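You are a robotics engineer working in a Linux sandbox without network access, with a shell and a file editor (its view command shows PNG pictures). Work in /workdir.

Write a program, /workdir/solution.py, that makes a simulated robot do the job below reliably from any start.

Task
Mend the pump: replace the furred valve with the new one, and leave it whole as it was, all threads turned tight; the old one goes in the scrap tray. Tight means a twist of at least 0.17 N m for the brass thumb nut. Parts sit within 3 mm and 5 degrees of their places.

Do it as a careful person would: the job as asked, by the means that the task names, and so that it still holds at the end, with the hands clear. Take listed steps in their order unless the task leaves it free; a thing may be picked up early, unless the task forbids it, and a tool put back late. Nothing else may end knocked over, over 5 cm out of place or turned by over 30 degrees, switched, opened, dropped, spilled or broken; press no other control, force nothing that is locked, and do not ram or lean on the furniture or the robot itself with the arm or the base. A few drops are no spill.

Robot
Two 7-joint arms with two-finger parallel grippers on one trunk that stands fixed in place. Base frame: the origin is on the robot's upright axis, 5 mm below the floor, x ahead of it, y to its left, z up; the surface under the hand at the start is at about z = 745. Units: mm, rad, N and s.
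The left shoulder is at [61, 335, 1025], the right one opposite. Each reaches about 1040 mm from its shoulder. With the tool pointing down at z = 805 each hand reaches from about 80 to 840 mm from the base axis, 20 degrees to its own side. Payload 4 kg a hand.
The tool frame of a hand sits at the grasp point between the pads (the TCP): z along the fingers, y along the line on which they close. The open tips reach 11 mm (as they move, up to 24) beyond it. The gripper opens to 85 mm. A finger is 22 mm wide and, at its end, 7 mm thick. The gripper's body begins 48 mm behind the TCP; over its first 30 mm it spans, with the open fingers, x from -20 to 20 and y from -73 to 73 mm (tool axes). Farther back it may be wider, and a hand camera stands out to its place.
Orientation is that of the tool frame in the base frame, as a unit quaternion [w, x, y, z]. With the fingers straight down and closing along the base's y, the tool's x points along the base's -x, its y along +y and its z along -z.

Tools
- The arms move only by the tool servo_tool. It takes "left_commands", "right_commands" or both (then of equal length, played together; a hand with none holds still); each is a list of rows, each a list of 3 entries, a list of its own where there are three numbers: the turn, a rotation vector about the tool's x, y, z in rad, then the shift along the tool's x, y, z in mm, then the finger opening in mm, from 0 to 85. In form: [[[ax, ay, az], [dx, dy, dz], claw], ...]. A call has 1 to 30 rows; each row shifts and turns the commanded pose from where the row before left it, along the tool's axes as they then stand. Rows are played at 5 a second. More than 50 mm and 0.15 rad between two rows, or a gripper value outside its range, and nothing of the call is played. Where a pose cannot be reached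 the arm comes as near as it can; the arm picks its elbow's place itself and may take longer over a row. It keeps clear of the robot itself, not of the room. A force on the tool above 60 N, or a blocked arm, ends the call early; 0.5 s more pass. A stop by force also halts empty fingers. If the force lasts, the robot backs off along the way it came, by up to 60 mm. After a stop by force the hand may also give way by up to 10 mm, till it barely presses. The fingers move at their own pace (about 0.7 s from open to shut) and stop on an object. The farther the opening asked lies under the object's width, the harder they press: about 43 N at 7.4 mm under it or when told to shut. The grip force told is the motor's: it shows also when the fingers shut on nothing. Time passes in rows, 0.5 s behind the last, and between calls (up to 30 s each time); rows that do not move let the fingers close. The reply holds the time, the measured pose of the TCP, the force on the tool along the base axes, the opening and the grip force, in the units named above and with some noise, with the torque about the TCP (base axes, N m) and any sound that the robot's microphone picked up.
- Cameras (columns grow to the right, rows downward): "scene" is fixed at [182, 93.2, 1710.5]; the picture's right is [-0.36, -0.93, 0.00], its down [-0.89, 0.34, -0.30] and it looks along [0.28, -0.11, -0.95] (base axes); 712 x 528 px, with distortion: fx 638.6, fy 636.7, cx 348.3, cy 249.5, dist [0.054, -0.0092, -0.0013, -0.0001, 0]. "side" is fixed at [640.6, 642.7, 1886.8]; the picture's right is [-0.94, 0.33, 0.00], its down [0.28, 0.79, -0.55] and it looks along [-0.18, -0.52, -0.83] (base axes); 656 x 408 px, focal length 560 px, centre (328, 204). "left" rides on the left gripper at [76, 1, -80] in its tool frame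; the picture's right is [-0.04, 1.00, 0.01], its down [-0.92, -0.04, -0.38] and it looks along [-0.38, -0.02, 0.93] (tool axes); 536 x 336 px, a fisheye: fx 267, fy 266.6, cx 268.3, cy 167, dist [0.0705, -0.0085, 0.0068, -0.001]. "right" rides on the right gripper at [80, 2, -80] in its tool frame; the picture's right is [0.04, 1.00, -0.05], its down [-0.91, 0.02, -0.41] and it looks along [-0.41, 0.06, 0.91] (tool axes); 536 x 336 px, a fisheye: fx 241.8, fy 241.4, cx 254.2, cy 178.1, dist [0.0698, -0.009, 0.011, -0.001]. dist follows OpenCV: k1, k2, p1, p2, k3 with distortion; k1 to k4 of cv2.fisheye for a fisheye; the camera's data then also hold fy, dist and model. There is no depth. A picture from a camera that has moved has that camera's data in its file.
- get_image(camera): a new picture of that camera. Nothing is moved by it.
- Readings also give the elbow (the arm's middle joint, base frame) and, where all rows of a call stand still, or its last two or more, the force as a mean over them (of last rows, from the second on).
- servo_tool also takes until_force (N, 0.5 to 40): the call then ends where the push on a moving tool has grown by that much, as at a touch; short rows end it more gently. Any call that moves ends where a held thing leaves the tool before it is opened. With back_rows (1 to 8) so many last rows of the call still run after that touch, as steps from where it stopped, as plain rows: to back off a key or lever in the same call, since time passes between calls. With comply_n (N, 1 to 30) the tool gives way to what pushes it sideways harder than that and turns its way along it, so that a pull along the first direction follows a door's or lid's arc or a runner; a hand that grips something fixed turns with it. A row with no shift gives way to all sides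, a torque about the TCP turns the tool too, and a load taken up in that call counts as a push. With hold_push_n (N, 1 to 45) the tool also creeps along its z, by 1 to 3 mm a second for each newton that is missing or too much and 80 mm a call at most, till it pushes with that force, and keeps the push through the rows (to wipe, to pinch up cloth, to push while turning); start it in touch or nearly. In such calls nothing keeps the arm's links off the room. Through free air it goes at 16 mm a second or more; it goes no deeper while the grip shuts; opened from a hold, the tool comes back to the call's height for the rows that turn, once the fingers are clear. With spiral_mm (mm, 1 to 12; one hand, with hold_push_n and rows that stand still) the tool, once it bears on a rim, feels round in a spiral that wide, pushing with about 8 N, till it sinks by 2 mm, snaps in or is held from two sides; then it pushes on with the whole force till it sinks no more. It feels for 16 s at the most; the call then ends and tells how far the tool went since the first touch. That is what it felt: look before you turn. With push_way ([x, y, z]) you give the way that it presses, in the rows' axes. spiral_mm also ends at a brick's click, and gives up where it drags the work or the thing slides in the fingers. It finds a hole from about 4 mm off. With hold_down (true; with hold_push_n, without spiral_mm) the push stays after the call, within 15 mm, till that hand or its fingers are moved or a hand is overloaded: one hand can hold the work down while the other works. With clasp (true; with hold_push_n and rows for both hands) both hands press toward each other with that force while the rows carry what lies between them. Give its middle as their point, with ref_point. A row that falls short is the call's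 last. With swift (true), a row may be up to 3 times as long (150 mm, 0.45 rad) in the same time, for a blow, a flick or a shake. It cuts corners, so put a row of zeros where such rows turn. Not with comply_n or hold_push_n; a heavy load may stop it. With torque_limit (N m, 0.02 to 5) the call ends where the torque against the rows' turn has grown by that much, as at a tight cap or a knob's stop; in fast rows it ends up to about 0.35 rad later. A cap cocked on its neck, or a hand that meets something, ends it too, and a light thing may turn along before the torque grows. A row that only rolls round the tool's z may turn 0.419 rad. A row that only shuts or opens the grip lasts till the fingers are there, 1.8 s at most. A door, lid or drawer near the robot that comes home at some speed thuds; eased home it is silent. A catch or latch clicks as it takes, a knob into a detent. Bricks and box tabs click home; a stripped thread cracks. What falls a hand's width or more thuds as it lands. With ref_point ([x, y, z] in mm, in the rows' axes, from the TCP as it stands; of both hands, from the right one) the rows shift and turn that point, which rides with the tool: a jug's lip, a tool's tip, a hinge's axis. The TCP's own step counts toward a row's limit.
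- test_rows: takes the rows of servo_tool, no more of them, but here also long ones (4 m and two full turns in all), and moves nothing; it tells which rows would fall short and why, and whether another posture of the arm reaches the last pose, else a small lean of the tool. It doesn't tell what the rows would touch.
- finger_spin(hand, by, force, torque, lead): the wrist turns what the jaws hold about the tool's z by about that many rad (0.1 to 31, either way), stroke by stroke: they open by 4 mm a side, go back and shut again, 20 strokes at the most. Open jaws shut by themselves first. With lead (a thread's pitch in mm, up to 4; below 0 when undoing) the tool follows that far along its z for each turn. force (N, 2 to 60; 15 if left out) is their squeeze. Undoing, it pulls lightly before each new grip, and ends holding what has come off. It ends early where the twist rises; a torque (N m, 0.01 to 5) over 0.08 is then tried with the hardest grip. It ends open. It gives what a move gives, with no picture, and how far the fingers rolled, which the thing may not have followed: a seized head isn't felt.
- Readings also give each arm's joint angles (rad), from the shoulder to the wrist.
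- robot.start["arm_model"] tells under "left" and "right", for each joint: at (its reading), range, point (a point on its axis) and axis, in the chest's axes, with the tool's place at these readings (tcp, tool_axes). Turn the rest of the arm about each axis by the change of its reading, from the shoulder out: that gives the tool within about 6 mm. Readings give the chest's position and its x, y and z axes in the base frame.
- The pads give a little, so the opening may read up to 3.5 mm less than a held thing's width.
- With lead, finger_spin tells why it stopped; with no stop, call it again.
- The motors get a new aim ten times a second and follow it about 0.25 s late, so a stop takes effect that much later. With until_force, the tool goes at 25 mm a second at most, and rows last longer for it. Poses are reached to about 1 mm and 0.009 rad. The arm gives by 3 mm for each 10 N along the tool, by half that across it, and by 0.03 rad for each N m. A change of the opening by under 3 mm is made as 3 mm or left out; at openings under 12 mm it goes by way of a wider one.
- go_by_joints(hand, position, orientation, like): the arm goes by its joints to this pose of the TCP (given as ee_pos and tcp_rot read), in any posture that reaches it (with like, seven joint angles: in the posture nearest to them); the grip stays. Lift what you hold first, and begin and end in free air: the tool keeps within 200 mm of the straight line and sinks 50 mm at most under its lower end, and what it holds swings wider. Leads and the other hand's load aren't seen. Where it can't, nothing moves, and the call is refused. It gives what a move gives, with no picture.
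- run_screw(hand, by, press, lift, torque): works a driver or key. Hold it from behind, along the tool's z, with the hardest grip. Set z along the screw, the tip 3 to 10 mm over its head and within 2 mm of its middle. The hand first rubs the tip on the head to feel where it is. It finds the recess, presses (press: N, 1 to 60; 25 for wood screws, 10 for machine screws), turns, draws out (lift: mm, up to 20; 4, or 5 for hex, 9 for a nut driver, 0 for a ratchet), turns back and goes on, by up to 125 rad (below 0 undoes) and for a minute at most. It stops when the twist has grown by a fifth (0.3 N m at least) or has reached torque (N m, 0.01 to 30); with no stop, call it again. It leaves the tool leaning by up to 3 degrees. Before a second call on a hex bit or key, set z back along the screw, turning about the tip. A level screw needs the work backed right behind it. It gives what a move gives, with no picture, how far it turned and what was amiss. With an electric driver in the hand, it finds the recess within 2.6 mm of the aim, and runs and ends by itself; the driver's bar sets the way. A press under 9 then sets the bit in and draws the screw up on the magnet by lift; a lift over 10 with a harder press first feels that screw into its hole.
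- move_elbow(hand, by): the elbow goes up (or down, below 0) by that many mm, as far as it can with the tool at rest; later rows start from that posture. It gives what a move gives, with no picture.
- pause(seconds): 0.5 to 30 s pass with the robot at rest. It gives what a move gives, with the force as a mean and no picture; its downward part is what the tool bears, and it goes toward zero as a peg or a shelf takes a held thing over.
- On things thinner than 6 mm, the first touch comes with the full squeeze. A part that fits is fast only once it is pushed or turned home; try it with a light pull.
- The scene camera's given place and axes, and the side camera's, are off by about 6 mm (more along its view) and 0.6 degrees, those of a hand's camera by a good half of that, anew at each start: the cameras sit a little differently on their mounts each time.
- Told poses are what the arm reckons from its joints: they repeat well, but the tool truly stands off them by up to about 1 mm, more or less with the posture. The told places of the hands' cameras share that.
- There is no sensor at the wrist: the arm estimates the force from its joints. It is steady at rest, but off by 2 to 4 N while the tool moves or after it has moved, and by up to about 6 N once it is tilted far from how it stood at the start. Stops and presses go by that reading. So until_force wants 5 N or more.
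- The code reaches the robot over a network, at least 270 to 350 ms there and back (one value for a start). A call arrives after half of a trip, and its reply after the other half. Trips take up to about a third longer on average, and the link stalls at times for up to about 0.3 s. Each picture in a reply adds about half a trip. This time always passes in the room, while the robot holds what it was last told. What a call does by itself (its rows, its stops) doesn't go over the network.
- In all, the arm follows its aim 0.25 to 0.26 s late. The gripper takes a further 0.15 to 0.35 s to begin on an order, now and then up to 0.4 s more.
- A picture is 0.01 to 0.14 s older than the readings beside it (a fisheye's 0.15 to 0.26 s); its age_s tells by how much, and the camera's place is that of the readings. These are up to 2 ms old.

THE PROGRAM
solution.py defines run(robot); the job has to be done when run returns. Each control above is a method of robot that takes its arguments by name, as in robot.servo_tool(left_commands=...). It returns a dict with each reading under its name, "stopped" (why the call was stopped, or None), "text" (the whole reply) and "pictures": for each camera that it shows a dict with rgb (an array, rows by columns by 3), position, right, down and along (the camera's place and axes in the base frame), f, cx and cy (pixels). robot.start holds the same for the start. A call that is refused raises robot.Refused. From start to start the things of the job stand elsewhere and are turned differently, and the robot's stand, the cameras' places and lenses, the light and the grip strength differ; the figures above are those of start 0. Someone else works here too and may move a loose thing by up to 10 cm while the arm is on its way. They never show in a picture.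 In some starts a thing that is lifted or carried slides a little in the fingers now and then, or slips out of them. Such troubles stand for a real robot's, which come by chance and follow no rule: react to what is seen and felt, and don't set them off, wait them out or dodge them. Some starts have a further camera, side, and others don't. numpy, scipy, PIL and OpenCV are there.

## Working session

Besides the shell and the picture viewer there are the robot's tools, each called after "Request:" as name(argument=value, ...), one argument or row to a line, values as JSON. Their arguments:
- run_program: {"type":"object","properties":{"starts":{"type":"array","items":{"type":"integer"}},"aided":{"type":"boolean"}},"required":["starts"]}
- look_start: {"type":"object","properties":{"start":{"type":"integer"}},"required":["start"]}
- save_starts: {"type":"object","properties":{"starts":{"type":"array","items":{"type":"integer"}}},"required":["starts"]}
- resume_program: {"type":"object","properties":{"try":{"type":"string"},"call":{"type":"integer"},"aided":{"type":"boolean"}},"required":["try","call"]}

Start 0 reads:
clock: 0.0
left_ee_pos: [433.1, 153.9, 1128.0]
left_tcp_rot: [0.0, 0.0, 1.0, 0.0]
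left_ft_force: [-0.2, 0.0, 0.0]
left_torque: [0.02, 0.0, 0.0]
left_gripper_width: 85.2
left_grasp_force: 0.1
left_joint angles: [0.154, 0.262, -0.393, 1.314, 0.099, 1.587, 2.609]
left_elbow: [166.1, 319.2, 1432.0]
right_ee_pos: [432.8, -155.2, 1126.8]
right_tcp_rot: [0.0, 0.0, 1.0, 0.0]
right_ft_force: [0.1, 0.1, 0.0]
right_torque: [0.0, 0.02, 0.01]
right_gripper_width: 85.2
right_grasp_force: 0.1
right_joint angles: [-0.077, 0.311, -0.742, 1.312, 0.209, 1.597, 2.506]
right_elbow: [184.0, -347.1, 1426.9]
chest position: [-0.0, -0.1, 1024.7]
chest axes: [[1.0, 0.0, 0.0], [0.0, 1.0, 0.0], [0.0, 0.0, 1.0]]
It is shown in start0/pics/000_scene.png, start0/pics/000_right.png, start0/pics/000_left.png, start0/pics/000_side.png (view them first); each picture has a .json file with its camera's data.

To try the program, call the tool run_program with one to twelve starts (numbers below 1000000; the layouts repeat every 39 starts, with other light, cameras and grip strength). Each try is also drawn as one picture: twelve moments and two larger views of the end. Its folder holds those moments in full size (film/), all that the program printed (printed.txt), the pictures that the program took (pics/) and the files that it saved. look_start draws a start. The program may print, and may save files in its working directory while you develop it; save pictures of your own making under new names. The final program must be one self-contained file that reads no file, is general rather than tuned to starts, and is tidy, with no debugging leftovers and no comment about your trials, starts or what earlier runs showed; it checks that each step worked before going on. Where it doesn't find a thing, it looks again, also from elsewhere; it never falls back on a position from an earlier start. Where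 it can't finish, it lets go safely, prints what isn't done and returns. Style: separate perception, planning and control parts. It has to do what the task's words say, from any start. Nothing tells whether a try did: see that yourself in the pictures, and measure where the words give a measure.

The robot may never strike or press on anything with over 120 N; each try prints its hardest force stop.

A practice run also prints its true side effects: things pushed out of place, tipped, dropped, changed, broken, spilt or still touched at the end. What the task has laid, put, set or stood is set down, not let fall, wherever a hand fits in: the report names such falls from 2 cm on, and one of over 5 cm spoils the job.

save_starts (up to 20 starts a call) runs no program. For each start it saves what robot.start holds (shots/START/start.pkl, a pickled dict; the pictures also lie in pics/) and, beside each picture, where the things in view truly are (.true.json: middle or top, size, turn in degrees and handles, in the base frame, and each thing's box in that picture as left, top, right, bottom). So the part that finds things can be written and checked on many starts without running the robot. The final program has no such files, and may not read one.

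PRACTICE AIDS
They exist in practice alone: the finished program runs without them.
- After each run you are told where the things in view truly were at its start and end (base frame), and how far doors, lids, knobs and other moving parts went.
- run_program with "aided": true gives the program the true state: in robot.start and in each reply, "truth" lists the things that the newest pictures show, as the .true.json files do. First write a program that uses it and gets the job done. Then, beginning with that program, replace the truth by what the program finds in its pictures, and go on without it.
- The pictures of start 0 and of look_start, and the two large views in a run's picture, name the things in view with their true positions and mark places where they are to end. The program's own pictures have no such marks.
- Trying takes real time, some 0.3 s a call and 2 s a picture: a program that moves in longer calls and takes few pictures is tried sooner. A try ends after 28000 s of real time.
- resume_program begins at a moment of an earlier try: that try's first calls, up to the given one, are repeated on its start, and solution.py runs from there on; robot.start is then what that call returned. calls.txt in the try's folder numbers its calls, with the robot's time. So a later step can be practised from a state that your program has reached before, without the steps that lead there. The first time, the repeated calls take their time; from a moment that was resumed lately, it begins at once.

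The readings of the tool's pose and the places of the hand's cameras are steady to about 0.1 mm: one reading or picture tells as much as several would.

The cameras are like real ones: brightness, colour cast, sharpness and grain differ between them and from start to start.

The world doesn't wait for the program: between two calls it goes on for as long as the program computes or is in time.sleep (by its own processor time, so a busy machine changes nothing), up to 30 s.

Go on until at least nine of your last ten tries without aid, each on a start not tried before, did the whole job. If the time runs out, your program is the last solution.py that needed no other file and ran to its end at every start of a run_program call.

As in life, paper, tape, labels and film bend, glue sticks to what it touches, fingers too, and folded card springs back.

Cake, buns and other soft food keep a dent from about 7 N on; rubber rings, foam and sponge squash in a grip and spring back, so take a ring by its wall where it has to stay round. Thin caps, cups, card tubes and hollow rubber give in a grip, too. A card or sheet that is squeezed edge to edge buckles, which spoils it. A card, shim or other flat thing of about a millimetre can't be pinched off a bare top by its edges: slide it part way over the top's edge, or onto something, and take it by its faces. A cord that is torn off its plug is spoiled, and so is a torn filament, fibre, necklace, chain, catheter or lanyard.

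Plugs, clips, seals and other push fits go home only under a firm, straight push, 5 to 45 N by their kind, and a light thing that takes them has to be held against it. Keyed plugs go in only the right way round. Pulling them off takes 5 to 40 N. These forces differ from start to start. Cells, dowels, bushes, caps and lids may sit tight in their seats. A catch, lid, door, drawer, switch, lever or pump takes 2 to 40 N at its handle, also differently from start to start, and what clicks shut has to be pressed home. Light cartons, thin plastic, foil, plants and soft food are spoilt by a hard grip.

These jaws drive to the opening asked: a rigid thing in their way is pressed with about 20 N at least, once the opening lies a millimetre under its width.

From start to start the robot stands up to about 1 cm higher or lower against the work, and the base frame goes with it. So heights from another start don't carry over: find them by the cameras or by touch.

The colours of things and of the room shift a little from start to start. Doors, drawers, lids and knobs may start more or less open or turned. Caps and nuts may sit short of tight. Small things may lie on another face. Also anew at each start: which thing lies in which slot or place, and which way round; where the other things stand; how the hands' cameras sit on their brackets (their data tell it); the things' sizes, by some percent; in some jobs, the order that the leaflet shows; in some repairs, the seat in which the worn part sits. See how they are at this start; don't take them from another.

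```bash
cd /workdir; ls -laR . | head -60; for f in start0/pics/*.json; do echo $f; cat $f; echo; done
```

```text
.:
total 16
drwxr-xr-x  4 agent agent 4096 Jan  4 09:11 .
drwxr-xr-x 22 root  root  4096 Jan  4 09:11 ..
drwxr-xr-x  2 agent agent 4096 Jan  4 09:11 pics
drwxr-xr-x  3 agent agent 4096 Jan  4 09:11 start0

./pics:
total 8
drwxr-xr-x 2 agent agent 4096 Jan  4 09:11 .
drwxr-xr-x 4 agent agent 4096 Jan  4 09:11 ..

./start0:
total 12
drwxr-xr-x 3 agent agent 4096 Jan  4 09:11 .
drwxr-xr-x 4 agent agent 4096 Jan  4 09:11 ..
drwxr-xr-x 2 agent agent 4096 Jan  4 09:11 pics

./start0/pics:
total 1384
drwxr-xr-x 2 agent agent   4096 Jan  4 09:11 .
drwxr-xr-x 3 agent agent   4096 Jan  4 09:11 ..
-rw-r--r-- 1 agent agent    274 Jan  1  1970 000_left.json
-rw-r--r-- 1 agent agent 303196 Jan  1  1970 000_left.png
-rw-r--r-- 1 agent agent    269 Jan  1  1970 000_right.json
-rw-r--r-- 1 agent agent 278923 Jan  1  1970 000_right.png
-rw-r--r-- 1 agent agent    273 Jan  1  1970 000_scene.json
-rw-r--r-- 1 agent agent 449482 Jan  1  1970 000_scene.png
-rw-r--r-- 1 agent agent    195 Jan  1  1970 000_side.json
-rw-r--r-- 1 agent agent 350873 Jan  1  1970 000_side.png
start0/pics/000_left.json
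{"position": [357.3, 153.9, 1208.2], "right": [0.0403, 0.9992, -0.0056], "down": [0.9248, -0.0351, 0.3788], "along": [0.3783, -0.0204, -0.9255], "f": 267.0, "cx": 268.3, "cy": 167.0, "fy": 266.6, "dist": [0.0705, -0.0085, 0.0068, -0.001], "model": "fisheye", "age_s": 0.211}
start0/pics/000_right.json
{"position": [352.4, -151.9, 1206.4], "right": [-0.045, 0.9977, 0.0501], "down": [0.9116, 0.0205, 0.4105], "along": [0.4086, 0.064, -0.9105], "f": 241.8, "cx": 254.2, "cy": 178.1, "fy": 241.4, "dist": [0.0698, -0.009, 0.011, -0.001], "model": "fisheye", "age_s": 0.191}
start0/pics/000_scene.json
{"position": [182.0, 93.2, 1710.5], "right": [-0.3573, -0.934, 0.0], "down": [-0.8907, 0.3408, -0.301], "along": [0.2811, -0.1075, -0.9536], "f": 638.6, "cx": 348.3, "cy": 249.5, "fy": 636.7, "dist": [0.054, -0.0092, -0.0013, -0.0001, 0], "model": "radial", "age_s": 0.031}
start0/pics/000_side.json
{"position": [640.6, 642.7, 1886.8], "right": [-0.9424, 0.3344, 0.0], "down": [0.2786, 0.7851, -0.5531], "along": [-0.185, -0.5213, -0.8331], "f": 560.5, "cx": 328.0, "cy": 204.0, "age_s": 0.052}
```

View /workdir/start0/pics/000_scene.png

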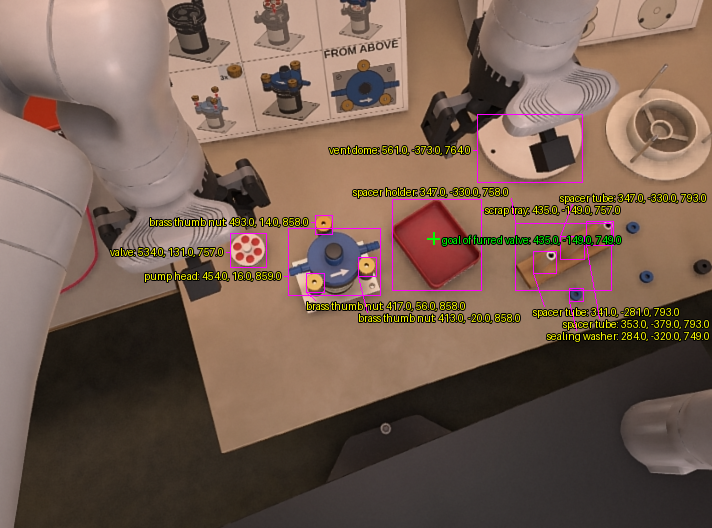

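View /workdir/start0/pics/000_right.png

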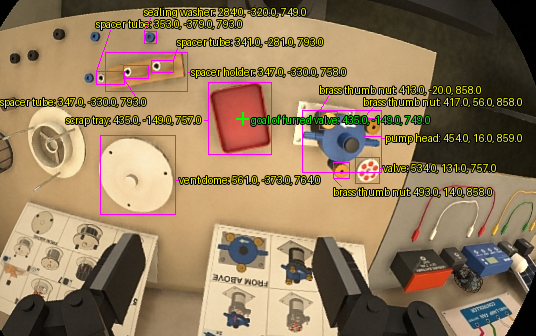

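View /workdir/start0/pics/000_left.png

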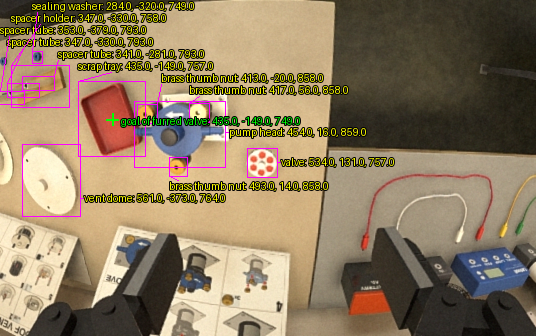

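View /workdir/start0/pics/000_side.png

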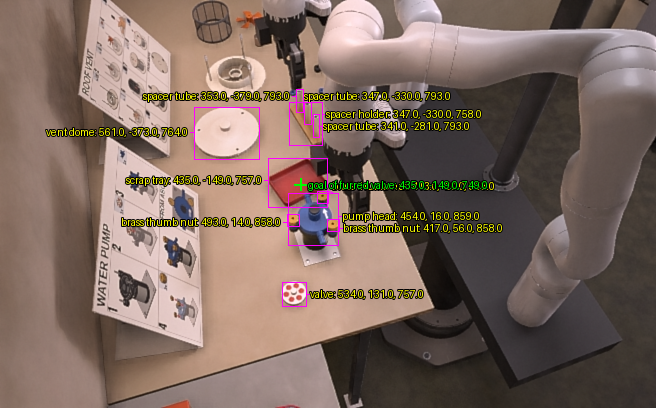

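Request:
save_starts(
  starts=[0,1,2,3,4,5,6,7,8,9,10,11,12,13,14,15,16,17,18,19],
)

```text
shots/0: start.pkl, pics/000_scene.true.json, pics/000_right.true.json, pics/000_left.true.json, pics/000_side.true.json
shots/1: start.pkl, pics/000_scene.true.json, pics/000_right.true.json, pics/000_left.true.json, pics/000_side.true.json
shots/2: start.pkl, pics/000_scene.true.json, pics/000_right.true.json, pics/000_left.true.json, pics/000_side.true.json
shots/3: start.pkl, pics/000_scene.true.json, pics/000_right.true.json, pics/000_left.true.json, pics/000_side.true.json
shots/4: start.pkl, pics/000_scene.true.json, pics/000_right.true.json, pics/000_left.true.json, pics/000_side.true.json
shots/5: start.pkl, pics/000_scene.true.json, pics/000_right.true.json, pics/000_left.true.json, pics/000_side.true.json
shots/6: start.pkl, pics/000_scene.true.json, pics/000_right.true.json, pics/000_left.true.json, pics/000_side.true.json
shots/7: start.pkl, pics/000_scene.true.json, pics/000_right.true.json, pics/000_left.true.json, pics/000_side.true.json
shots/8: start.pkl, pics/000_scene.true.json, pics/000_right.true.json, pics/000_left.true.json, pics/000_side.true.json
shots/9: start.pkl, pics/000_scene.true.json, pics/000_right.true.json, pics/000_left.true.json, pics/000_side.true.json
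shots/10: start.pkl, pics/000_scene.true.json, pics/000_right.true.json, pics/000_left.true.json, pics/000_side.true.json
shots/11: start.pkl, pics/000_scene.true.json, pics/000_right.true.json, pics/000_left.true.json, pics/000_side.true.json
shots/12: start.pkl, pics/000_scene.true.json, pics/000_right.true.json, pics/000_left.true.json, pics/000_side.true.json
shots/13: start.pkl, pics/000_scene.true.json, pics/000_right.true.json, pics/000_left.true.json, pics/000_side.true.json
shots/14: start.pkl, pics/000_scene.true.json, pics/000_right.true.json, pics/000_left.true.json, pics/000_side.true.json
shots/15: start.pkl, pics/000_scene.true.json, pics/000_right.true.json, pics/000_left.true.json, pics/000_side.true.json
shots/16: start.pkl, pics/000_scene.true.json, pics/000_right.true.json, pics/000_left.true.json, pics/000_side.true.json
shots/17: start.pkl, pics/000_scene.true.json, pics/000_right.true.json, pics/000_left.true.json, pics/000_side.true.json
shots/18: start.pkl, pics/000_scene.true.json, pics/000_right.true.json, pics/000_left.true.json, pics/000_side.true.json
shots/19: start.pkl, pics/000_scene.true.json, pics/000_right.true.json, pics/000_left.true.json, pics/000_side.true.json
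```

```bash
cd /workdir; nproc; free -g; python3 -c "import cv2, numpy, scipy, sys; print(cv2.__version__, numpy.__version__, scipy.__version__, sys.version)"; pip list 2>/dev/null | head -60
```

```text
2
               total        used        free      shared  buff/cache   available
Mem:               3           0           3           0           0           3
Swap:              0           0           0
4.12.0 2.3.5 1.16.1 3.13.15 (main, Aug  5 2026, 12:25:43) [GCC 15.3.0]
```

Request:
save_starts(
  starts=[20,21,22,23,24,25,26,27,28,29,30,31,32,33,34,35,36,37,38],
)

```text
shots/20: start.pkl, pics/000_scene.true.json, pics/000_right.true.json, pics/000_left.true.json, pics/000_side.true.json
shots/21: start.pkl, pics/000_scene.true.json, pics/000_right.true.json, pics/000_left.true.json, pics/000_side.true.json
shots/22: start.pkl, pics/000_scene.true.json, pics/000_right.true.json, pics/000_left.true.json, pics/000_side.true.json
shots/23: start.pkl, pics/000_scene.true.json, pics/000_right.true.json, pics/000_left.true.json, pics/000_side.true.json
shots/24: start.pkl, pics/000_scene.true.json, pics/000_right.true.json, pics/000_left.true.json, pics/000_side.true.json
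shots/25: start.pkl, pics/000_scene.true.json, pics/000_right.true.json, pics/000_left.true.json, pics/000_side.true.json
shots/26: start.pkl, pics/000_scene.true.json, pics/000_right.true.json, pics/000_left.true.json, pics/000_side.true.json
shots/27: start.pkl, pics/000_scene.true.json, pics/000_right.true.json, pics/000_left.true.json, pics/000_side.true.json
shots/28: start.pkl, pics/000_scene.true.json, pics/000_right.true.json, pics/000_left.true.json, pics/000_side.true.json
shots/29: start.pkl, pics/000_scene.true.json, pics/000_right.true.json, pics/000_left.true.json, pics/000_side.true.json
shots/30: start.pkl, pics/000_scene.true.json, pics/000_right.true.json, pics/000_left.true.json, pics/000_side.true.json
shots/31: start.pkl, pics/000_scene.true.json, pics/000_right.true.json, pics/000_left.true.json, pics/000_side.true.json
shots/32: start.pkl, pics/000_scene.true.json, pics/000_right.true.json, pics/000_left.true.json, pics/000_side.true.json
shots/33: start.pkl, pics/000_scene.true.json, pics/000_right.true.json, pics/000_left.true.json, pics/000_side.true.json
shots/34: start.pkl, pics/000_scene.true.json, pics/000_right.true.json, pics/000_left.true.json, pics/000_side.true.json
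shots/35: start.pkl, pics/000_scene.true.json, pics/000_right.true.json, pics/000_left.true.json, pics/000_side.true.json
shots/36: start.pkl, pics/000_scene.true.json, pics/000_right.true.json, pics/000_left.true.json, pics/000_side.true.json
shots/37: start.pkl, pics/000_scene.true.json, pics/000_right.true.json, pics/000_left.true.json, pics/000_side.true.json
shots/38: start.pkl, pics/000_scene.true.json, pics/000_right.true.json, pics/000_left.true.json, pics/000_side.true.json
```

```bash
cd /workdir; ls shots/0 shots/0/pics; cat shots/0/pics/000_scene.true.json; echo; python3 -c "
import pickle
d=pickle.load(open('shots/0/start.pkl','rb'))
for k,v in d.items():
    if k=='pictures':
        for c,p in v.items(): print(c,{a:(b if a!='rgb' else b.shape) for a,b in p.items()})
    else: print(k,v)
"
```

```text
shots/0:
pics
start.pkl

shots/0/pics:
000_left.json
000_left.png
000_left.true.json
000_right.json
000_right.png
000_right.true.json
000_scene.json
000_scene.png
000_scene.true.json
000_side.json
000_side.png
000_side.true.json
{"time_s": 0.0, "things": [{"name": "valve", "centre": [534.0, 131.0, 757.0], "size": [54.0, 54.0, 23.0], "yaw": 55.0, "tilt": 0, "foot_top_z": [745.0, 768.0], "box": [230, 233, 266, 267]}, {"name": "pump head", "centre": [454.0, 16.0, 859.0], "size": [135.0, 100.0, 44.0], "yaw": -93.0, "tilt": 0, "foot_top_z": [837.0, 881.0], "box": [288, 228, 380, 295]}, {"name": "brass thumb nut", "centre": [493.0, 14.0, 858.0], "size": [24.0, 24.0, 14.0], "yaw": -93.0, "tilt": 0, "foot_top_z": [850.0, 865.0], "box": [315, 215, 332, 234]}, {"name": "brass thumb nut", "centre": [417.0, 56.0, 858.0], "size": [24.0, 24.0, 14.0], "yaw": -93.0, "tilt": 0, "foot_top_z": [850.0, 865.0], "box": [306, 273, 324, 292]}, {"name": "brass thumb nut", "centre":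 [413.0, -20.0, 858.0], "size": [24.0, 24.0, 14.0], "yaw": -93.0, "tilt": 0, "foot_top_z": [850.0, 865.0], "box": [358, 257, 376, 276]}, {"name": "pump scrap", "top": [435.0, -149.0, 749.0], "size": [89.0, 115.0], "yaw": -77.0}, {"name": "spacer tube", "centre": [341.0, -281.0, 793.0], "size": [14.0, 14.0, 72.0], "yaw": -83.0, "tilt": 0, "foot_top_z": [757.0, 829.0], "box": [533, 251, 556, 273]}, {"name": "scrap tray", "centre": [435.0, -149.0, 757.0], "size": [95.0, 121.0, 24.0], "yaw": -77.0, "tilt": 0, "foot_top_z": [745.0, 769.0], "box": [392, 199, 481, 290]}, {"name": "spacer tube", "centre": [347.0, -330.0, 793.0], "size": [14.0, 14.0, 72.0], "yaw": -83.0, "tilt": 0, "foot_top_z": [757.0, 829.0], "box": [560, 236, 584, 259]}, {"name": "spacer tube", "centre": [353.0, -379.0, 793.0], "size": [14.0, 14.0, 72.0], "yaw": -83.0, "tilt": 0, "foot_top_z": [757.0, 829.0], "box": [586, 221, 613, 245]}, {"name": "spacer holder", "centre": [347.0, -330.0, 758.0], "size": [148.0, 43.0, 26.0], "yaw": -83.0, "tilt": 0, "foot_top_z": [745.0, 771.0], "box": [515, 223, 611, 290]}, {"name": "sealing washer", "centre": [284.0, -320.0, 749.0], "size": [19.0, 19.0, 8.0], "yaw": -80.0, "tilt": 0, "foot_top_z": [745.0, 753.0], "box": [569, 288, 583, 301]}, {"name": "vent dome", "centre": [561.0, -373.0, 764.0], "size": [172.0, 172.0, 38.0], "yaw": -111.0, "tilt": 0, "foot_top_z": [745.0, 783.0], "box": [477, 114, 582, 182]}]}
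stopped None
text clock: 0.0
left_ee_pos: [433.1, 153.9, 1128.0]
left_tcp_rot: [0.0, 0.0, 1.0, 0.0]
left_ft_force: [-0.2, 0.0, 0.0]
left_torque: [0.02, 0.0, 0.0]
left_gripper_width: 85.2
left_grasp_force: 0.1
left_joint angles: [0.154, 0.262, -0.393, 1.314, 0.099, 1.587, 2.609]
left_elbow: [166.1, 319.2, 1432.0]
right_ee_pos: [432.8, -155.2, 1126.8]
right_tcp_rot: [0.0, 0.0, 1.0, 0.0]
right_ft_force: [0.1, 0.1, 0.0]
right_torque: [0.0, 0.02, 0.01]
right_gripper_width: 85.2
right_grasp_force: 0.1
right_joint angles: [-0.077, 0.311, -0.742, 1.312, 0.209, 1.597, 2.506]
right_elbow: [184.0, -347.1, 1426.9]
chest position: [-0.0, -0.1, 1024.7]
chest axes: [[1.0, 0.0, 0.0], [0.0, 1.0, 0.0], [0.0, 0.0, 1.0]]
clock 0.0
left_ee_pos [433.1, 153.9, 1128.0]
left_tcp_rot [0.0, 0.0, 1.0, 0.0]
left_ft_force [-0.2, 0.0, 0.0]
left_torque [0.02, 0.0, 0.0]
left_gripper_width 85.2
left_grasp_force 0.1
left_joint angles [0.154, 0.262, -0.393, 1.314, 0.099, 1.587, 2.609]
left_elbow [166.1, 319.2, 1432.0]
right_ee_pos [432.8, -155.2, 1126.8]
right_tcp_rot [0.0, 0.0, 1.0, 0.0]
right_ft_force [0.1, 0.1, 0.0]
right_torque [0.0, 0.02, 0.01]
right_gripper_width 85.2
right_grasp_force 0.1
right_joint angles [-0.077, 0.311, -0.742, 1.312, 0.209, 1.597, 2.506]
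right_elbow [184.0, -347.1, 1426.9]
chest position [-0.0, -0.1, 1024.7]
chest axes [[1.0, 0.0, 0.0], [0.0, 1.0, 0.0], [0.0, 0.0, 1.0]]
scene {'position': array([ 182. ,   93.2, 1710.5]), 'right': array([-0.3573, -0.934 ,  0.    ]), 'down': array([-0.8907,  0.3408, -0.301 ]), 'along': array([ 0.2811, -0.1075, -0.9536]), 'f': 638.6, 'cx': 348.3, 'cy': 249.5, 'fy': 636.7, 'dist': array([ 0.054 , -0.0092, -0.0013, -0.0001,  0.    ]), 'model': 'radial', 'age_s': 0.031, 'rgb': (528, 712, 3)}
right {'position': array([ 352.4, -151.9, 1206.4]), 'right': array([-0.045 ,  0.9977,  0.0501]), 'down': array([0.9116, 0.0205, 0.4105]), 'along': array([ 0.4086,  0.064 , -0.9105]), 'f': 241.8, 'cx': 254.2, 'cy': 178.1, 'fy': 241.4, 'dist': array([ 0.0698, -0.009 ,  0.011 , -0.001 ]), 'model': 'fisheye', 'age_s': 0.191, 'rgb': (336, 536, 3)}
left {'position': array([ 357.3,  153.9, 1208.2]), 'right': array([ 0.0403,  0.9992, -0.0056]), 'down': array([ 0.9248, -0.0351,  0.3788]), 'along': array([ 0.3783, -0.0204, -0.9255]), 'f': 267.0, 'cx': 268.3, 'cy': 167.0, 'fy': 266.6, 'dist': array([ 0.0705, -0.0085,  0.0068, -0.001 ]), 'model': 'fisheye', 'age_s': 0.211, 'rgb': (336, 536, 3)}
side {'position': array([ 640.6,  642.7, 1886.8]), 'right': array([-0.9424,  0.3344,  0.    ]), 'down': array([ 0.2786,  0.7851, -0.5531]), 'along': array([-0.185 , -0.5213, -0.8331]), 'f': 560.5, 'cx': 328.0, 'cy': 204.0, 'age_s': 0.052, 'rgb': (408, 656, 3)}
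arm_model {'left': {'at': [0.15394, 0.26145, -0.39305, 1.31336, 0.09879, 1.5865, 2.60874], 'range': [[-3.05433, 3.05433], [-2.19911, 2.19911], [-3.05433, 3.05433], [0.03491, 2.53073], [-3.05433, 3.05433], [-2.04204, 2.04204], [-3.05433, 3.05433]], 'point': [[60.0, 330.0, -128.4], [60.8, 335.3, 0.0], [115.5, 333.3, 203.2], [166.0, 319.5, 407.1], [342.2, 208.1, 410.9], [433.4, 154.1, 412.5], [433.1, 153.9, 245.0]], 'axis': [[0.0, 0.0, -1.0], [0.1533, 0.9882, 0.0], [0.2554, -0.0396, 0.966], [0.5072, 0.8561, -0.099], [0.861, -0.5084, 0.0151], [0.5084, 0.8611, -0.0004], [-0.0008, 0.0, -1.0]], 'slides': [False, False, False, False, False, False, False], 'tcp': [433.0, 153.9, 103.0], 'tool_axes': [[-1.0, 0.0005, 0.0008], [0.0005, 1.0, 0.0], [-0.0008, 0.0, -1.0]]}, 'right': {'at': [-0.07662, 0.31049, -0.74107, 1.31161, 0.20857, 1.59715, 2.50629], 'range': [[-3.05433, 3.05433], [-2.19911, 2.19911], [-3.05433, 3.05433], [0.03491, 2.53073], [-3.05433, 3.05433], [-2.04204, 2.04204], [-3.05433, 3.05433]], 'point': [[60.0, -330.0, -128.4], [59.6, -335.4, 0.0], [123.2, -346.6, 200.3], [183.5, -346.6, 402.0], [347.6, -218.0, 408.7], [432.8, -155.1, 411.5], [432.7, -155.1, 244.0]], 'axis': [[0.0, 0.0, 1.0], [0.0766, 0.9971, 0.0], [-0.3046, 0.0234, -0.9522], [-0.5845, 0.7848, 0.2062], [-0.805, -0.5927, -0.0262], [-0.5928, 0.8053, -0.0008], [-0.0004, 0.0007, 1.0]], 'slides': [False, False, False, False, False, False, False], 'tcp': [432.8, -155.2, 102.0], 'tool_axes': [[-1.0, 0.0008, -0.0004], [0.0008, 1.0, -0.0007], [0.0004, -0.0007, -1.0]]}}
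```

```bash
cd /workdir; mkdir -p dev; cat > dev/tab.py <<'E'
import json,glob,pickle
for s in range(39):
    T={}
    for f in glob.glob(f'shots/{s}/pics/*.true.json'):
        for t in json.load(open(f))['things']:
            T[(t['name'],tuple(t.get('centre',t.get('top'))))]=t
    d=pickle.load(open(f'shots/{s}/start.pkl','rb'))
    print('==',s,list(d['pictures']),d['pictures']['scene']['position'],d['left_ee_pos'],d['right_ee_pos'])
    for k,t in sorted(T.items()):
        if any(w in k[0] for w in ('valve','pump','thumb','scrap')):
            print('   ',t['name'],t.get('centre',t.get('top')),t['size'],t['yaw'],t.get('tilt'),t.get('foot_top_z'))
    print('    others',sorted(set(k[0] for k in T if not any(w in k[0] for w in ('valve','pump','thumb','scrap')))))
E
python3 dev/tab.py > dev/tab.txt; head -120 dev/tab.txt
```

```text
== 0 ['scene', 'right', 'left', 'side'] [ 182.    93.2 1710.5] [433.1, 153.9, 1128.0] [432.8, -155.2, 1126.8]
    brass thumb nut [413.0, -20.0, 858.0] [24.0, 24.0, 14.0] -93.0 0 [850.0, 865.0]
    brass thumb nut [417.0, 56.0, 858.0] [24.0, 24.0, 14.0] -93.0 0 [850.0, 865.0]
    brass thumb nut [493.0, 14.0, 858.0] [24.0, 24.0, 14.0] -93.0 0 [850.0, 865.0]
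    pump head [454.0, 16.0, 859.0] [135.0, 100.0, 44.0] -93.0 0 [837.0, 881.0]
    pump scrap [435.0, -149.0, 749.0] [89.0, 115.0] -77.0 None None
    scrap tray [435.0, -149.0, 757.0] [95.0, 121.0, 24.0] -77.0 0 [745.0, 769.0]
    valve [534.0, 131.0, 757.0] [54.0, 54.0, 23.0] 55.0 0 [745.0, 768.0]
    others ['sealing washer', 'spacer holder', 'spacer tube', 'vent dome']
== 1 ['scene', 'right', 'left', 'side'] [  89.1   13.1 1705.8] [403.1, 221.9, 1110.1] [434.8, -149.4, 1113.6]
    brass thumb nut [383.0, 72.0, 854.0] [24.0, 24.0, 15.0] 112.0 0 [846.0, 861.0]
    brass thumb nut [388.0, -5.0, 855.0] [24.0, 24.0, 15.0] 177.0 0 [848.0, 862.0]
    brass thumb nut [464.0, 38.0, 854.0] [24.0, 24.0, 15.0] 125.0 0 [847.0, 861.0]
    pump head [425.0, 36.0, 855.0] [136.0, 101.0, 45.0] -87.0 0 [832.0, 877.0]
    pump scrap [396.0, -80.0, 744.0] [88.0, 114.0] 81.0 None None
    scrap tray [396.0, -80.0, 752.0] [94.0, 120.0, 24.0] 81.0 0 [740.0, 764.0]
    valve [573.0, 77.0, 752.0] [55.0, 55.0, 23.0] 8.0 0 [740.0, 763.0]
    others ['sealing washer', 'spacer holder', 'spacer tube', 'vent dome']
== 2 ['scene', 'right', 'left', 'side'] [ 305.5  -99.8 1765.7] [445.5, 110.2, 1088.6] [419.7, -187.2, 1084.9]
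    brass thumb nut [458.0, -73.0, 860.0] [24.0, 24.0, 14.0] -52.0 0 [853.0, 867.0]
    brass thumb nut [476.0, 1.0, 861.0] [24.0, 24.0, 14.0] -121.0 0 [854.0, 868.0]
    brass thumb nut [542.0, -55.0, 860.0] [24.0, 24.0, 14.0] -61.0 0 [853.0, 867.0]
    pump head [504.0, -45.0, 860.0] [134.0, 99.0, 44.0] -104.0 0 [838.0, 882.0]
    pump scrap [619.0, -118.0, 751.0] [93.0, 122.0] -69.0 None None
    scrap tray [619.0, -118.0, 759.0] [99.0, 128.0, 23.0] -69.0 0 [747.0, 771.0]
    valve [469.0, 100.0, 759.0] [54.0, 54.0, 23.0] -46.0 0 [747.0, 770.0]
    others ['sealing washer', 'spacer holder', 'spacer tube', 'vent dome']
== 3 ['scene', 'right', 'left', 'side'] [ 214.3   27.  2066.3] [464.4, 282.4, 1100.1] [432.7, -155.6, 1117.6]
    brass thumb nut [510.0, 121.0, 854.0] [24.0, 24.0, 14.0] 124.0 0 [847.0, 862.0]
    brass thumb nut [518.0, 46.0, 853.0] [24.0, 24.0, 14.0] -85.0 0 [846.0, 860.0]
    brass thumb nut [591.0, 91.0, 855.0] [24.0, 24.0, 14.0] -137.0 0 [847.0, 862.0]
    pump head [553.0, 87.0, 854.0] [135.0, 100.0, 44.0] -85.0 0 [832.0, 877.0]
    pump scrap [567.0, -60.0, 745.0] [94.0, 124.0] -93.0 None None
    scrap tray [567.0, -60.0, 753.0] [100.0, 130.0, 24.0] -93.0 0 [741.0, 765.0]
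    valve [652.0, 82.0, 753.0] [54.0, 54.0, 23.0] 160.0 0 [741.0, 764.0]
    others ['sealing washer', 'spacer holder', 'spacer tube']
== 4 ['scene', 'right', 'left', 'side'] [ 264.6   38.8 1721.8] [419.3, 188.5, 1115.1] [434.1, -151.4, 1106.9]
    brass thumb nut [450.0, 2.0, 851.0] [24.0, 24.0, 14.0] 56.0 0 [843.0, 858.0]
    brass thumb nut [497.0, -58.0, 851.0] [24.0, 24.0, 14.0] -87.0 0 [844.0, 858.0]
    brass thumb nut [535.0, 20.0, 851.0] [24.0, 24.0, 14.0] 6.0 0 [843.0, 858.0]
    pump head [504.0, -4.0, 851.0] [135.0, 100.0, 44.0] -52.0 0 [829.0, 873.0]
    pump scrap [589.0, -115.0, 741.0] [94.0, 115.0] -40.0 None None
    scrap tray [589.0, -115.0, 749.0] [100.0, 121.0, 25.0] -40.0 0 [737.0, 762.0]
    valve [445.0, 138.0, 748.0] [54.0, 54.0, 23.0] -22.0 0 [737.0, 760.0]
    others ['red plug', 'spacer tube']
== 5 ['scene', 'right', 'left', 'side'] [ 213.9   -5.5 1735. ] [447.0, 105.0, 1113.8] [394.4, -237.2, 1135.2]
    brass thumb nut [428.0, -13.0, 847.0] [24.0, 24.0, 15.0] -84.0 0 [840.0, 854.0]
    brass thumb nut [436.0, -90.0, 849.0] [24.0, 24.0, 15.0] 97.0 0 [841.0, 856.0]
    brass thumb nut [510.0, -43.0, 847.0] [24.0, 24.0, 15.0] -84.0 0 [840.0, 854.0]
    pump head [471.0, -47.0, 849.0] [137.0, 102.0, 45.0] -84.0 0 [826.0, 871.0]
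    pump scrap [486.0, -183.0, 737.0] [92.0, 115.0] -93.0 None None
    scrap tray [486.0, -183.0, 745.0] [97.0, 120.0, 25.0] -93.0 0 [733.0, 758.0]
    valve [370.0, 76.0, 745.0] [55.0, 55.0, 24.0] 179.0 0 [733.0, 757.0]
    others ['sealing washer', 'spacer tube']
== 6 ['scene', 'right', 'left', 'side'] [  34.9  -40.3 2035.2] [451.3, 88.5, 1072.5] [394.7, -236.1, 1147.0]
    brass thumb nut [451.0, -90.0, 851.0] [24.0, 24.0, 14.0] -99.0 0 [843.0, 858.0]
    brass thumb nut [463.0, -15.0, 851.0] [24.0, 24.0, 14.0] -99.0 0 [843.0, 858.0]
    brass thumb nut [533.0, -65.0, 851.0] [24.0, 24.0, 14.0] -99.0 0 [843.0, 858.0]
    pump head [495.0, -59.0, 852.0] [134.0, 100.0, 44.0] -99.0 0 [830.0, 874.0]
    pump scrap [584.0, -171.0, 743.0] [89.0, 122.0] 131.0 None None
    scrap tray [584.0, -171.0, 751.0] [95.0, 128.0, 24.0] 131.0 0 [739.0, 763.0]
    valve [428.0, 21.0, 750.0] [54.0, 54.0, 23.0] -141.0 0 [739.0, 762.0]
    others ['sealing washer', 'spacer tube']
== 7 ['scene', 'right', 'left', 'side'] [ 293.3  -28.4 1748.1] [374.3, 42.3, 1059.5] [446.5, -448.5, 1045.2]
    brass thumb nut [440.0, -169.0, 845.0] [23.0, 23.0, 14.0] -98.0 0 [838.0, 852.0]
    brass thumb nut [451.0, -96.0, 847.0] [23.0, 23.0, 14.0] -78.0 0 [840.0, 854.0]
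    brass thumb nut [520.0, -143.0, 846.0] [23.0, 23.0, 14.0] 122.0 0 [839.0, 853.0]
    pump head [483.0, -138.0, 846.0] [132.0, 98.0, 43.0] -98.0 0 [824.0, 868.0]
    pump scrap [410.0, -286.0, 739.0] [94.0, 117.0] -62.0 None None
    scrap tray [410.0, -286.0, 747.0] [100.0, 122.0, 24.0] -62.0 0 [735.0, 759.0]
    valve [347.0, -7.0, 746.0] [53.0, 53.0, 23.0] 179.0 0 [735.0, 758.0]
    others ['sealing washer', 'spacer holder', 'spacer tube', 'vent base', 'vent dome']
== 8 ['scene', 'right', 'left', 'side'] [ 142.2 -153.8 2076. ] [366.5, 83.6, 1133.5] [359.6, -287.3, 1147.3]
    brass thumb nut [450.0, -140.0, 853.0] [23.0, 23.0, 14.0] -98.0 0 [846.0, 860.0]
    brass thumb nut [460.0, -68.0, 854.0] [23.0, 23.0, 14.0] -156.0 0 [847.0, 861.0]
    brass thumb nut [529.0, -114.0, 853.0] [23.0, 23.0, 14.0] -98.0 0 [846.0, 860.0]
    pump head [492.0, -109.0, 854.0] [129.0, 96.0, 42.0] -98.0 0 [833.0, 876.0]
    pump scrap [512.0, -243.0, 749.0] [91.0, 118.0] 92.0 None None
    scrap tray [512.0, -243.0, 757.0] [97.0, 124.0, 24.0] 92.0 0 [745.0, 769.0]
    valve [573.0, -28.0, 757.0] [52.0, 52.0, 22.0] 67.0 0 [745.0, 768.0]
    others ['sealing washer', 'spacer holder', 'spacer tube']
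== 9 ['scene', 'right', 'left', 'side'] [ 227.9  -57.8 1733.8] [439.0, 136.1, 1088.5] [347.1, -144.1, 1156.8]
    brass thumb nut [474.0, 3.0, 862.0] [25.0, 25.0, 15.0] -79.0 0 [854.0, 869.0]
    brass thumb nut [488.0, -73.0, 862.0] [25.0, 25.0, 15.0] -79.0 0 [854.0, 869.0]
    brass thumb nut [559.0, -20.0, 862.0] [25.0, 25.0, 15.0] 90.0 0 [855.0, 869.0]
    pump head [520.0, -27.0, 863.0] [138.0, 102.0, 45.0] -79.0 0 [840.0, 886.0]
    pump scrap [665.0, -41.0, 751.0] [91.0, 122.0] 135.0 None None
    scrap tray [665.0, -41.0, 759.0] [96.0, 127.0, 25.0] 135.0 0 [747.0, 772.0]
    valve [431.0, 86.0, 759.0] [55.0, 55.0, 24.0] 110.0 0 [747.0, 771.0]
    others ['spacer tube']
== 10 ['scene', 'right', 'left', 'side'] [ 312.3 -296.3 1715.4] [361.4, 104.9, 1150.2] [496.5, -314.4, 1058.2]
    brass thumb nut [497.0, -50.0, 847.0] [25.0, 25.0, 15.0] -76.0 0 [839.0, 854.0]
    brass thumb nut [515.0, -125.0, 847.0] [25.0, 25.0, 15.0] -76.0 0 [839.0, 854.0]
    brass thumb nut [584.0, -68.0, 847.0] [25.0, 25.0, 15.0] -76.0 0 [839.0, 854.0]
    pump head [545.0, -78.0, 848.0] [138.0, 103.0, 45.0] -76.0 0 [825.0, 871.0]
    pump scrap [681.0, -105.0, 735.0] [91.0, 119.0] 34.0 None None
    scrap tray [681.0, -105.0, 743.0] [97.0, 125.0, 23.0] 34.0 0 [731.0, 755.0]
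    valve [469.0, 77.0, 743.0] [55.0, 55.0, 24.0] -162.0 0 [731.0, 755.0]
    others ['sealing washer', 'spacer holder', 'spacer tube', 'vent dome']
== 11 ['scene', 'right', 'left', 'side'] [ 144.8 -150.9 1758.5] [540.6, 54.6, 1110.9] [479.2, -420.9, 1090.5]
    brass thumb nut [372.0, -111.0, 863.0] [24.0, 24.0, 14.0] -23.0 0 [856.0, 870.0]
    brass thumb nut [374.0, -35.0, 863.0] [24.0, 24.0, 14.0] 156.0 0 [856.0, 871.0]
    brass thumb nut [451.0, -74.0, 863.0] [24.0, 24.0, 14.0] -135.0 0 [855.0, 870.0]
    pump head [412.0, -74.0, 863.0] [135.0, 100.0, 44.0] -91.0 0 [841.0, 886.0]
    pump scrap [298.0, -176.0, 753.0] [88.0, 116.0] 37.0 None None
    valve [524.0, -142.0, 761.0] [54.0, 54.0, 23.0] 61.0 0 [749.0, 772.0]
    others ['leaflet', 'sealing washer', 'spacer holder', 'spacer tube', 'vent base', 'vent dome']
== 12 ['scene', 'right', 'left', 'side'] [ 1.5470e+02 -2.0000e-01  1.7082e+03] [424.9, 176.9, 1064.1] [432.3, -155.7, 1114.6]
    brass thumb nut [485.0, 98.0, 851.0] [24.0, 24.0, 15.0] 90.0 0 [843.0, 858.0]
    brass thumb nut [493.0, 22.0, 851.0] [24.0, 24.0, 15.0] 77.0 0 [843.0, 858.0]
    brass thumb nut [567.0, 69.0, 849.0] [24.0, 24.0, 15.0] -83.0 0 [842.0, 856.0]
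    pump head [528.0, 65.0, 851.0] [136.0, 101.0, 45.0] -83.0 0 [828.0, 873.0]
    pump scrap [537.0, -107.0, 740.0] [91.0, 118.0] -85.0 None None
    scrap tray [537.0, -107.0, 749.0] [97.0, 124.0, 25.0] -85.0 0 [736.0, 761.0]
    valve [420.0, 72.0, 748.0] [54.0, 54.0, 23.0] -114.0 0 [736.0, 759.0]
    others ['sealing washer', 'spacer holder', 'spacer tube']
== 13 ['scene', 'right', 'left', 'side'] [ 536.5 -212.8 1778.9] [446.5, 108.9, 1075.9] [392.6, -239.7, 1147.3]
    brass thumb nut [609.0, -65.0, 856.0] [25.0, 25.0, 15.0] -51.0 0 [849.0, 863.0]
    brass thumb nut [658.0, -126.0, 857.0] [25.0, 25.0, 15.0] -85.0 0 [849.0, 864.0]
    brass thumb nut [696.0, -45.0, 856.0] [25.0, 25.0, 15.0] -51.0 0 [849.0, 863.0]
```

```bash
cd /workdir; python3 -c "
import cv2,numpy as np
for k in range(4):
    ims=[cv2.resize(cv2.imread(f'shots/{s%39}/pics/000_scene.png'),(534,396),interpolation=cv2.INTER_AREA) for s in range(k*12,k*12+12)]
    for i,m in enumerate(ims): cv2.putText(m,str(k*12+i),(5,25),0,0.8,(0,255,255),2)
    cv2.imwrite(f'dev/m{k}.png',np.vstack([np.hstack(ims[i*3:i*3+3]) for i in range(4)]))
"
```

```text
(no output)
```

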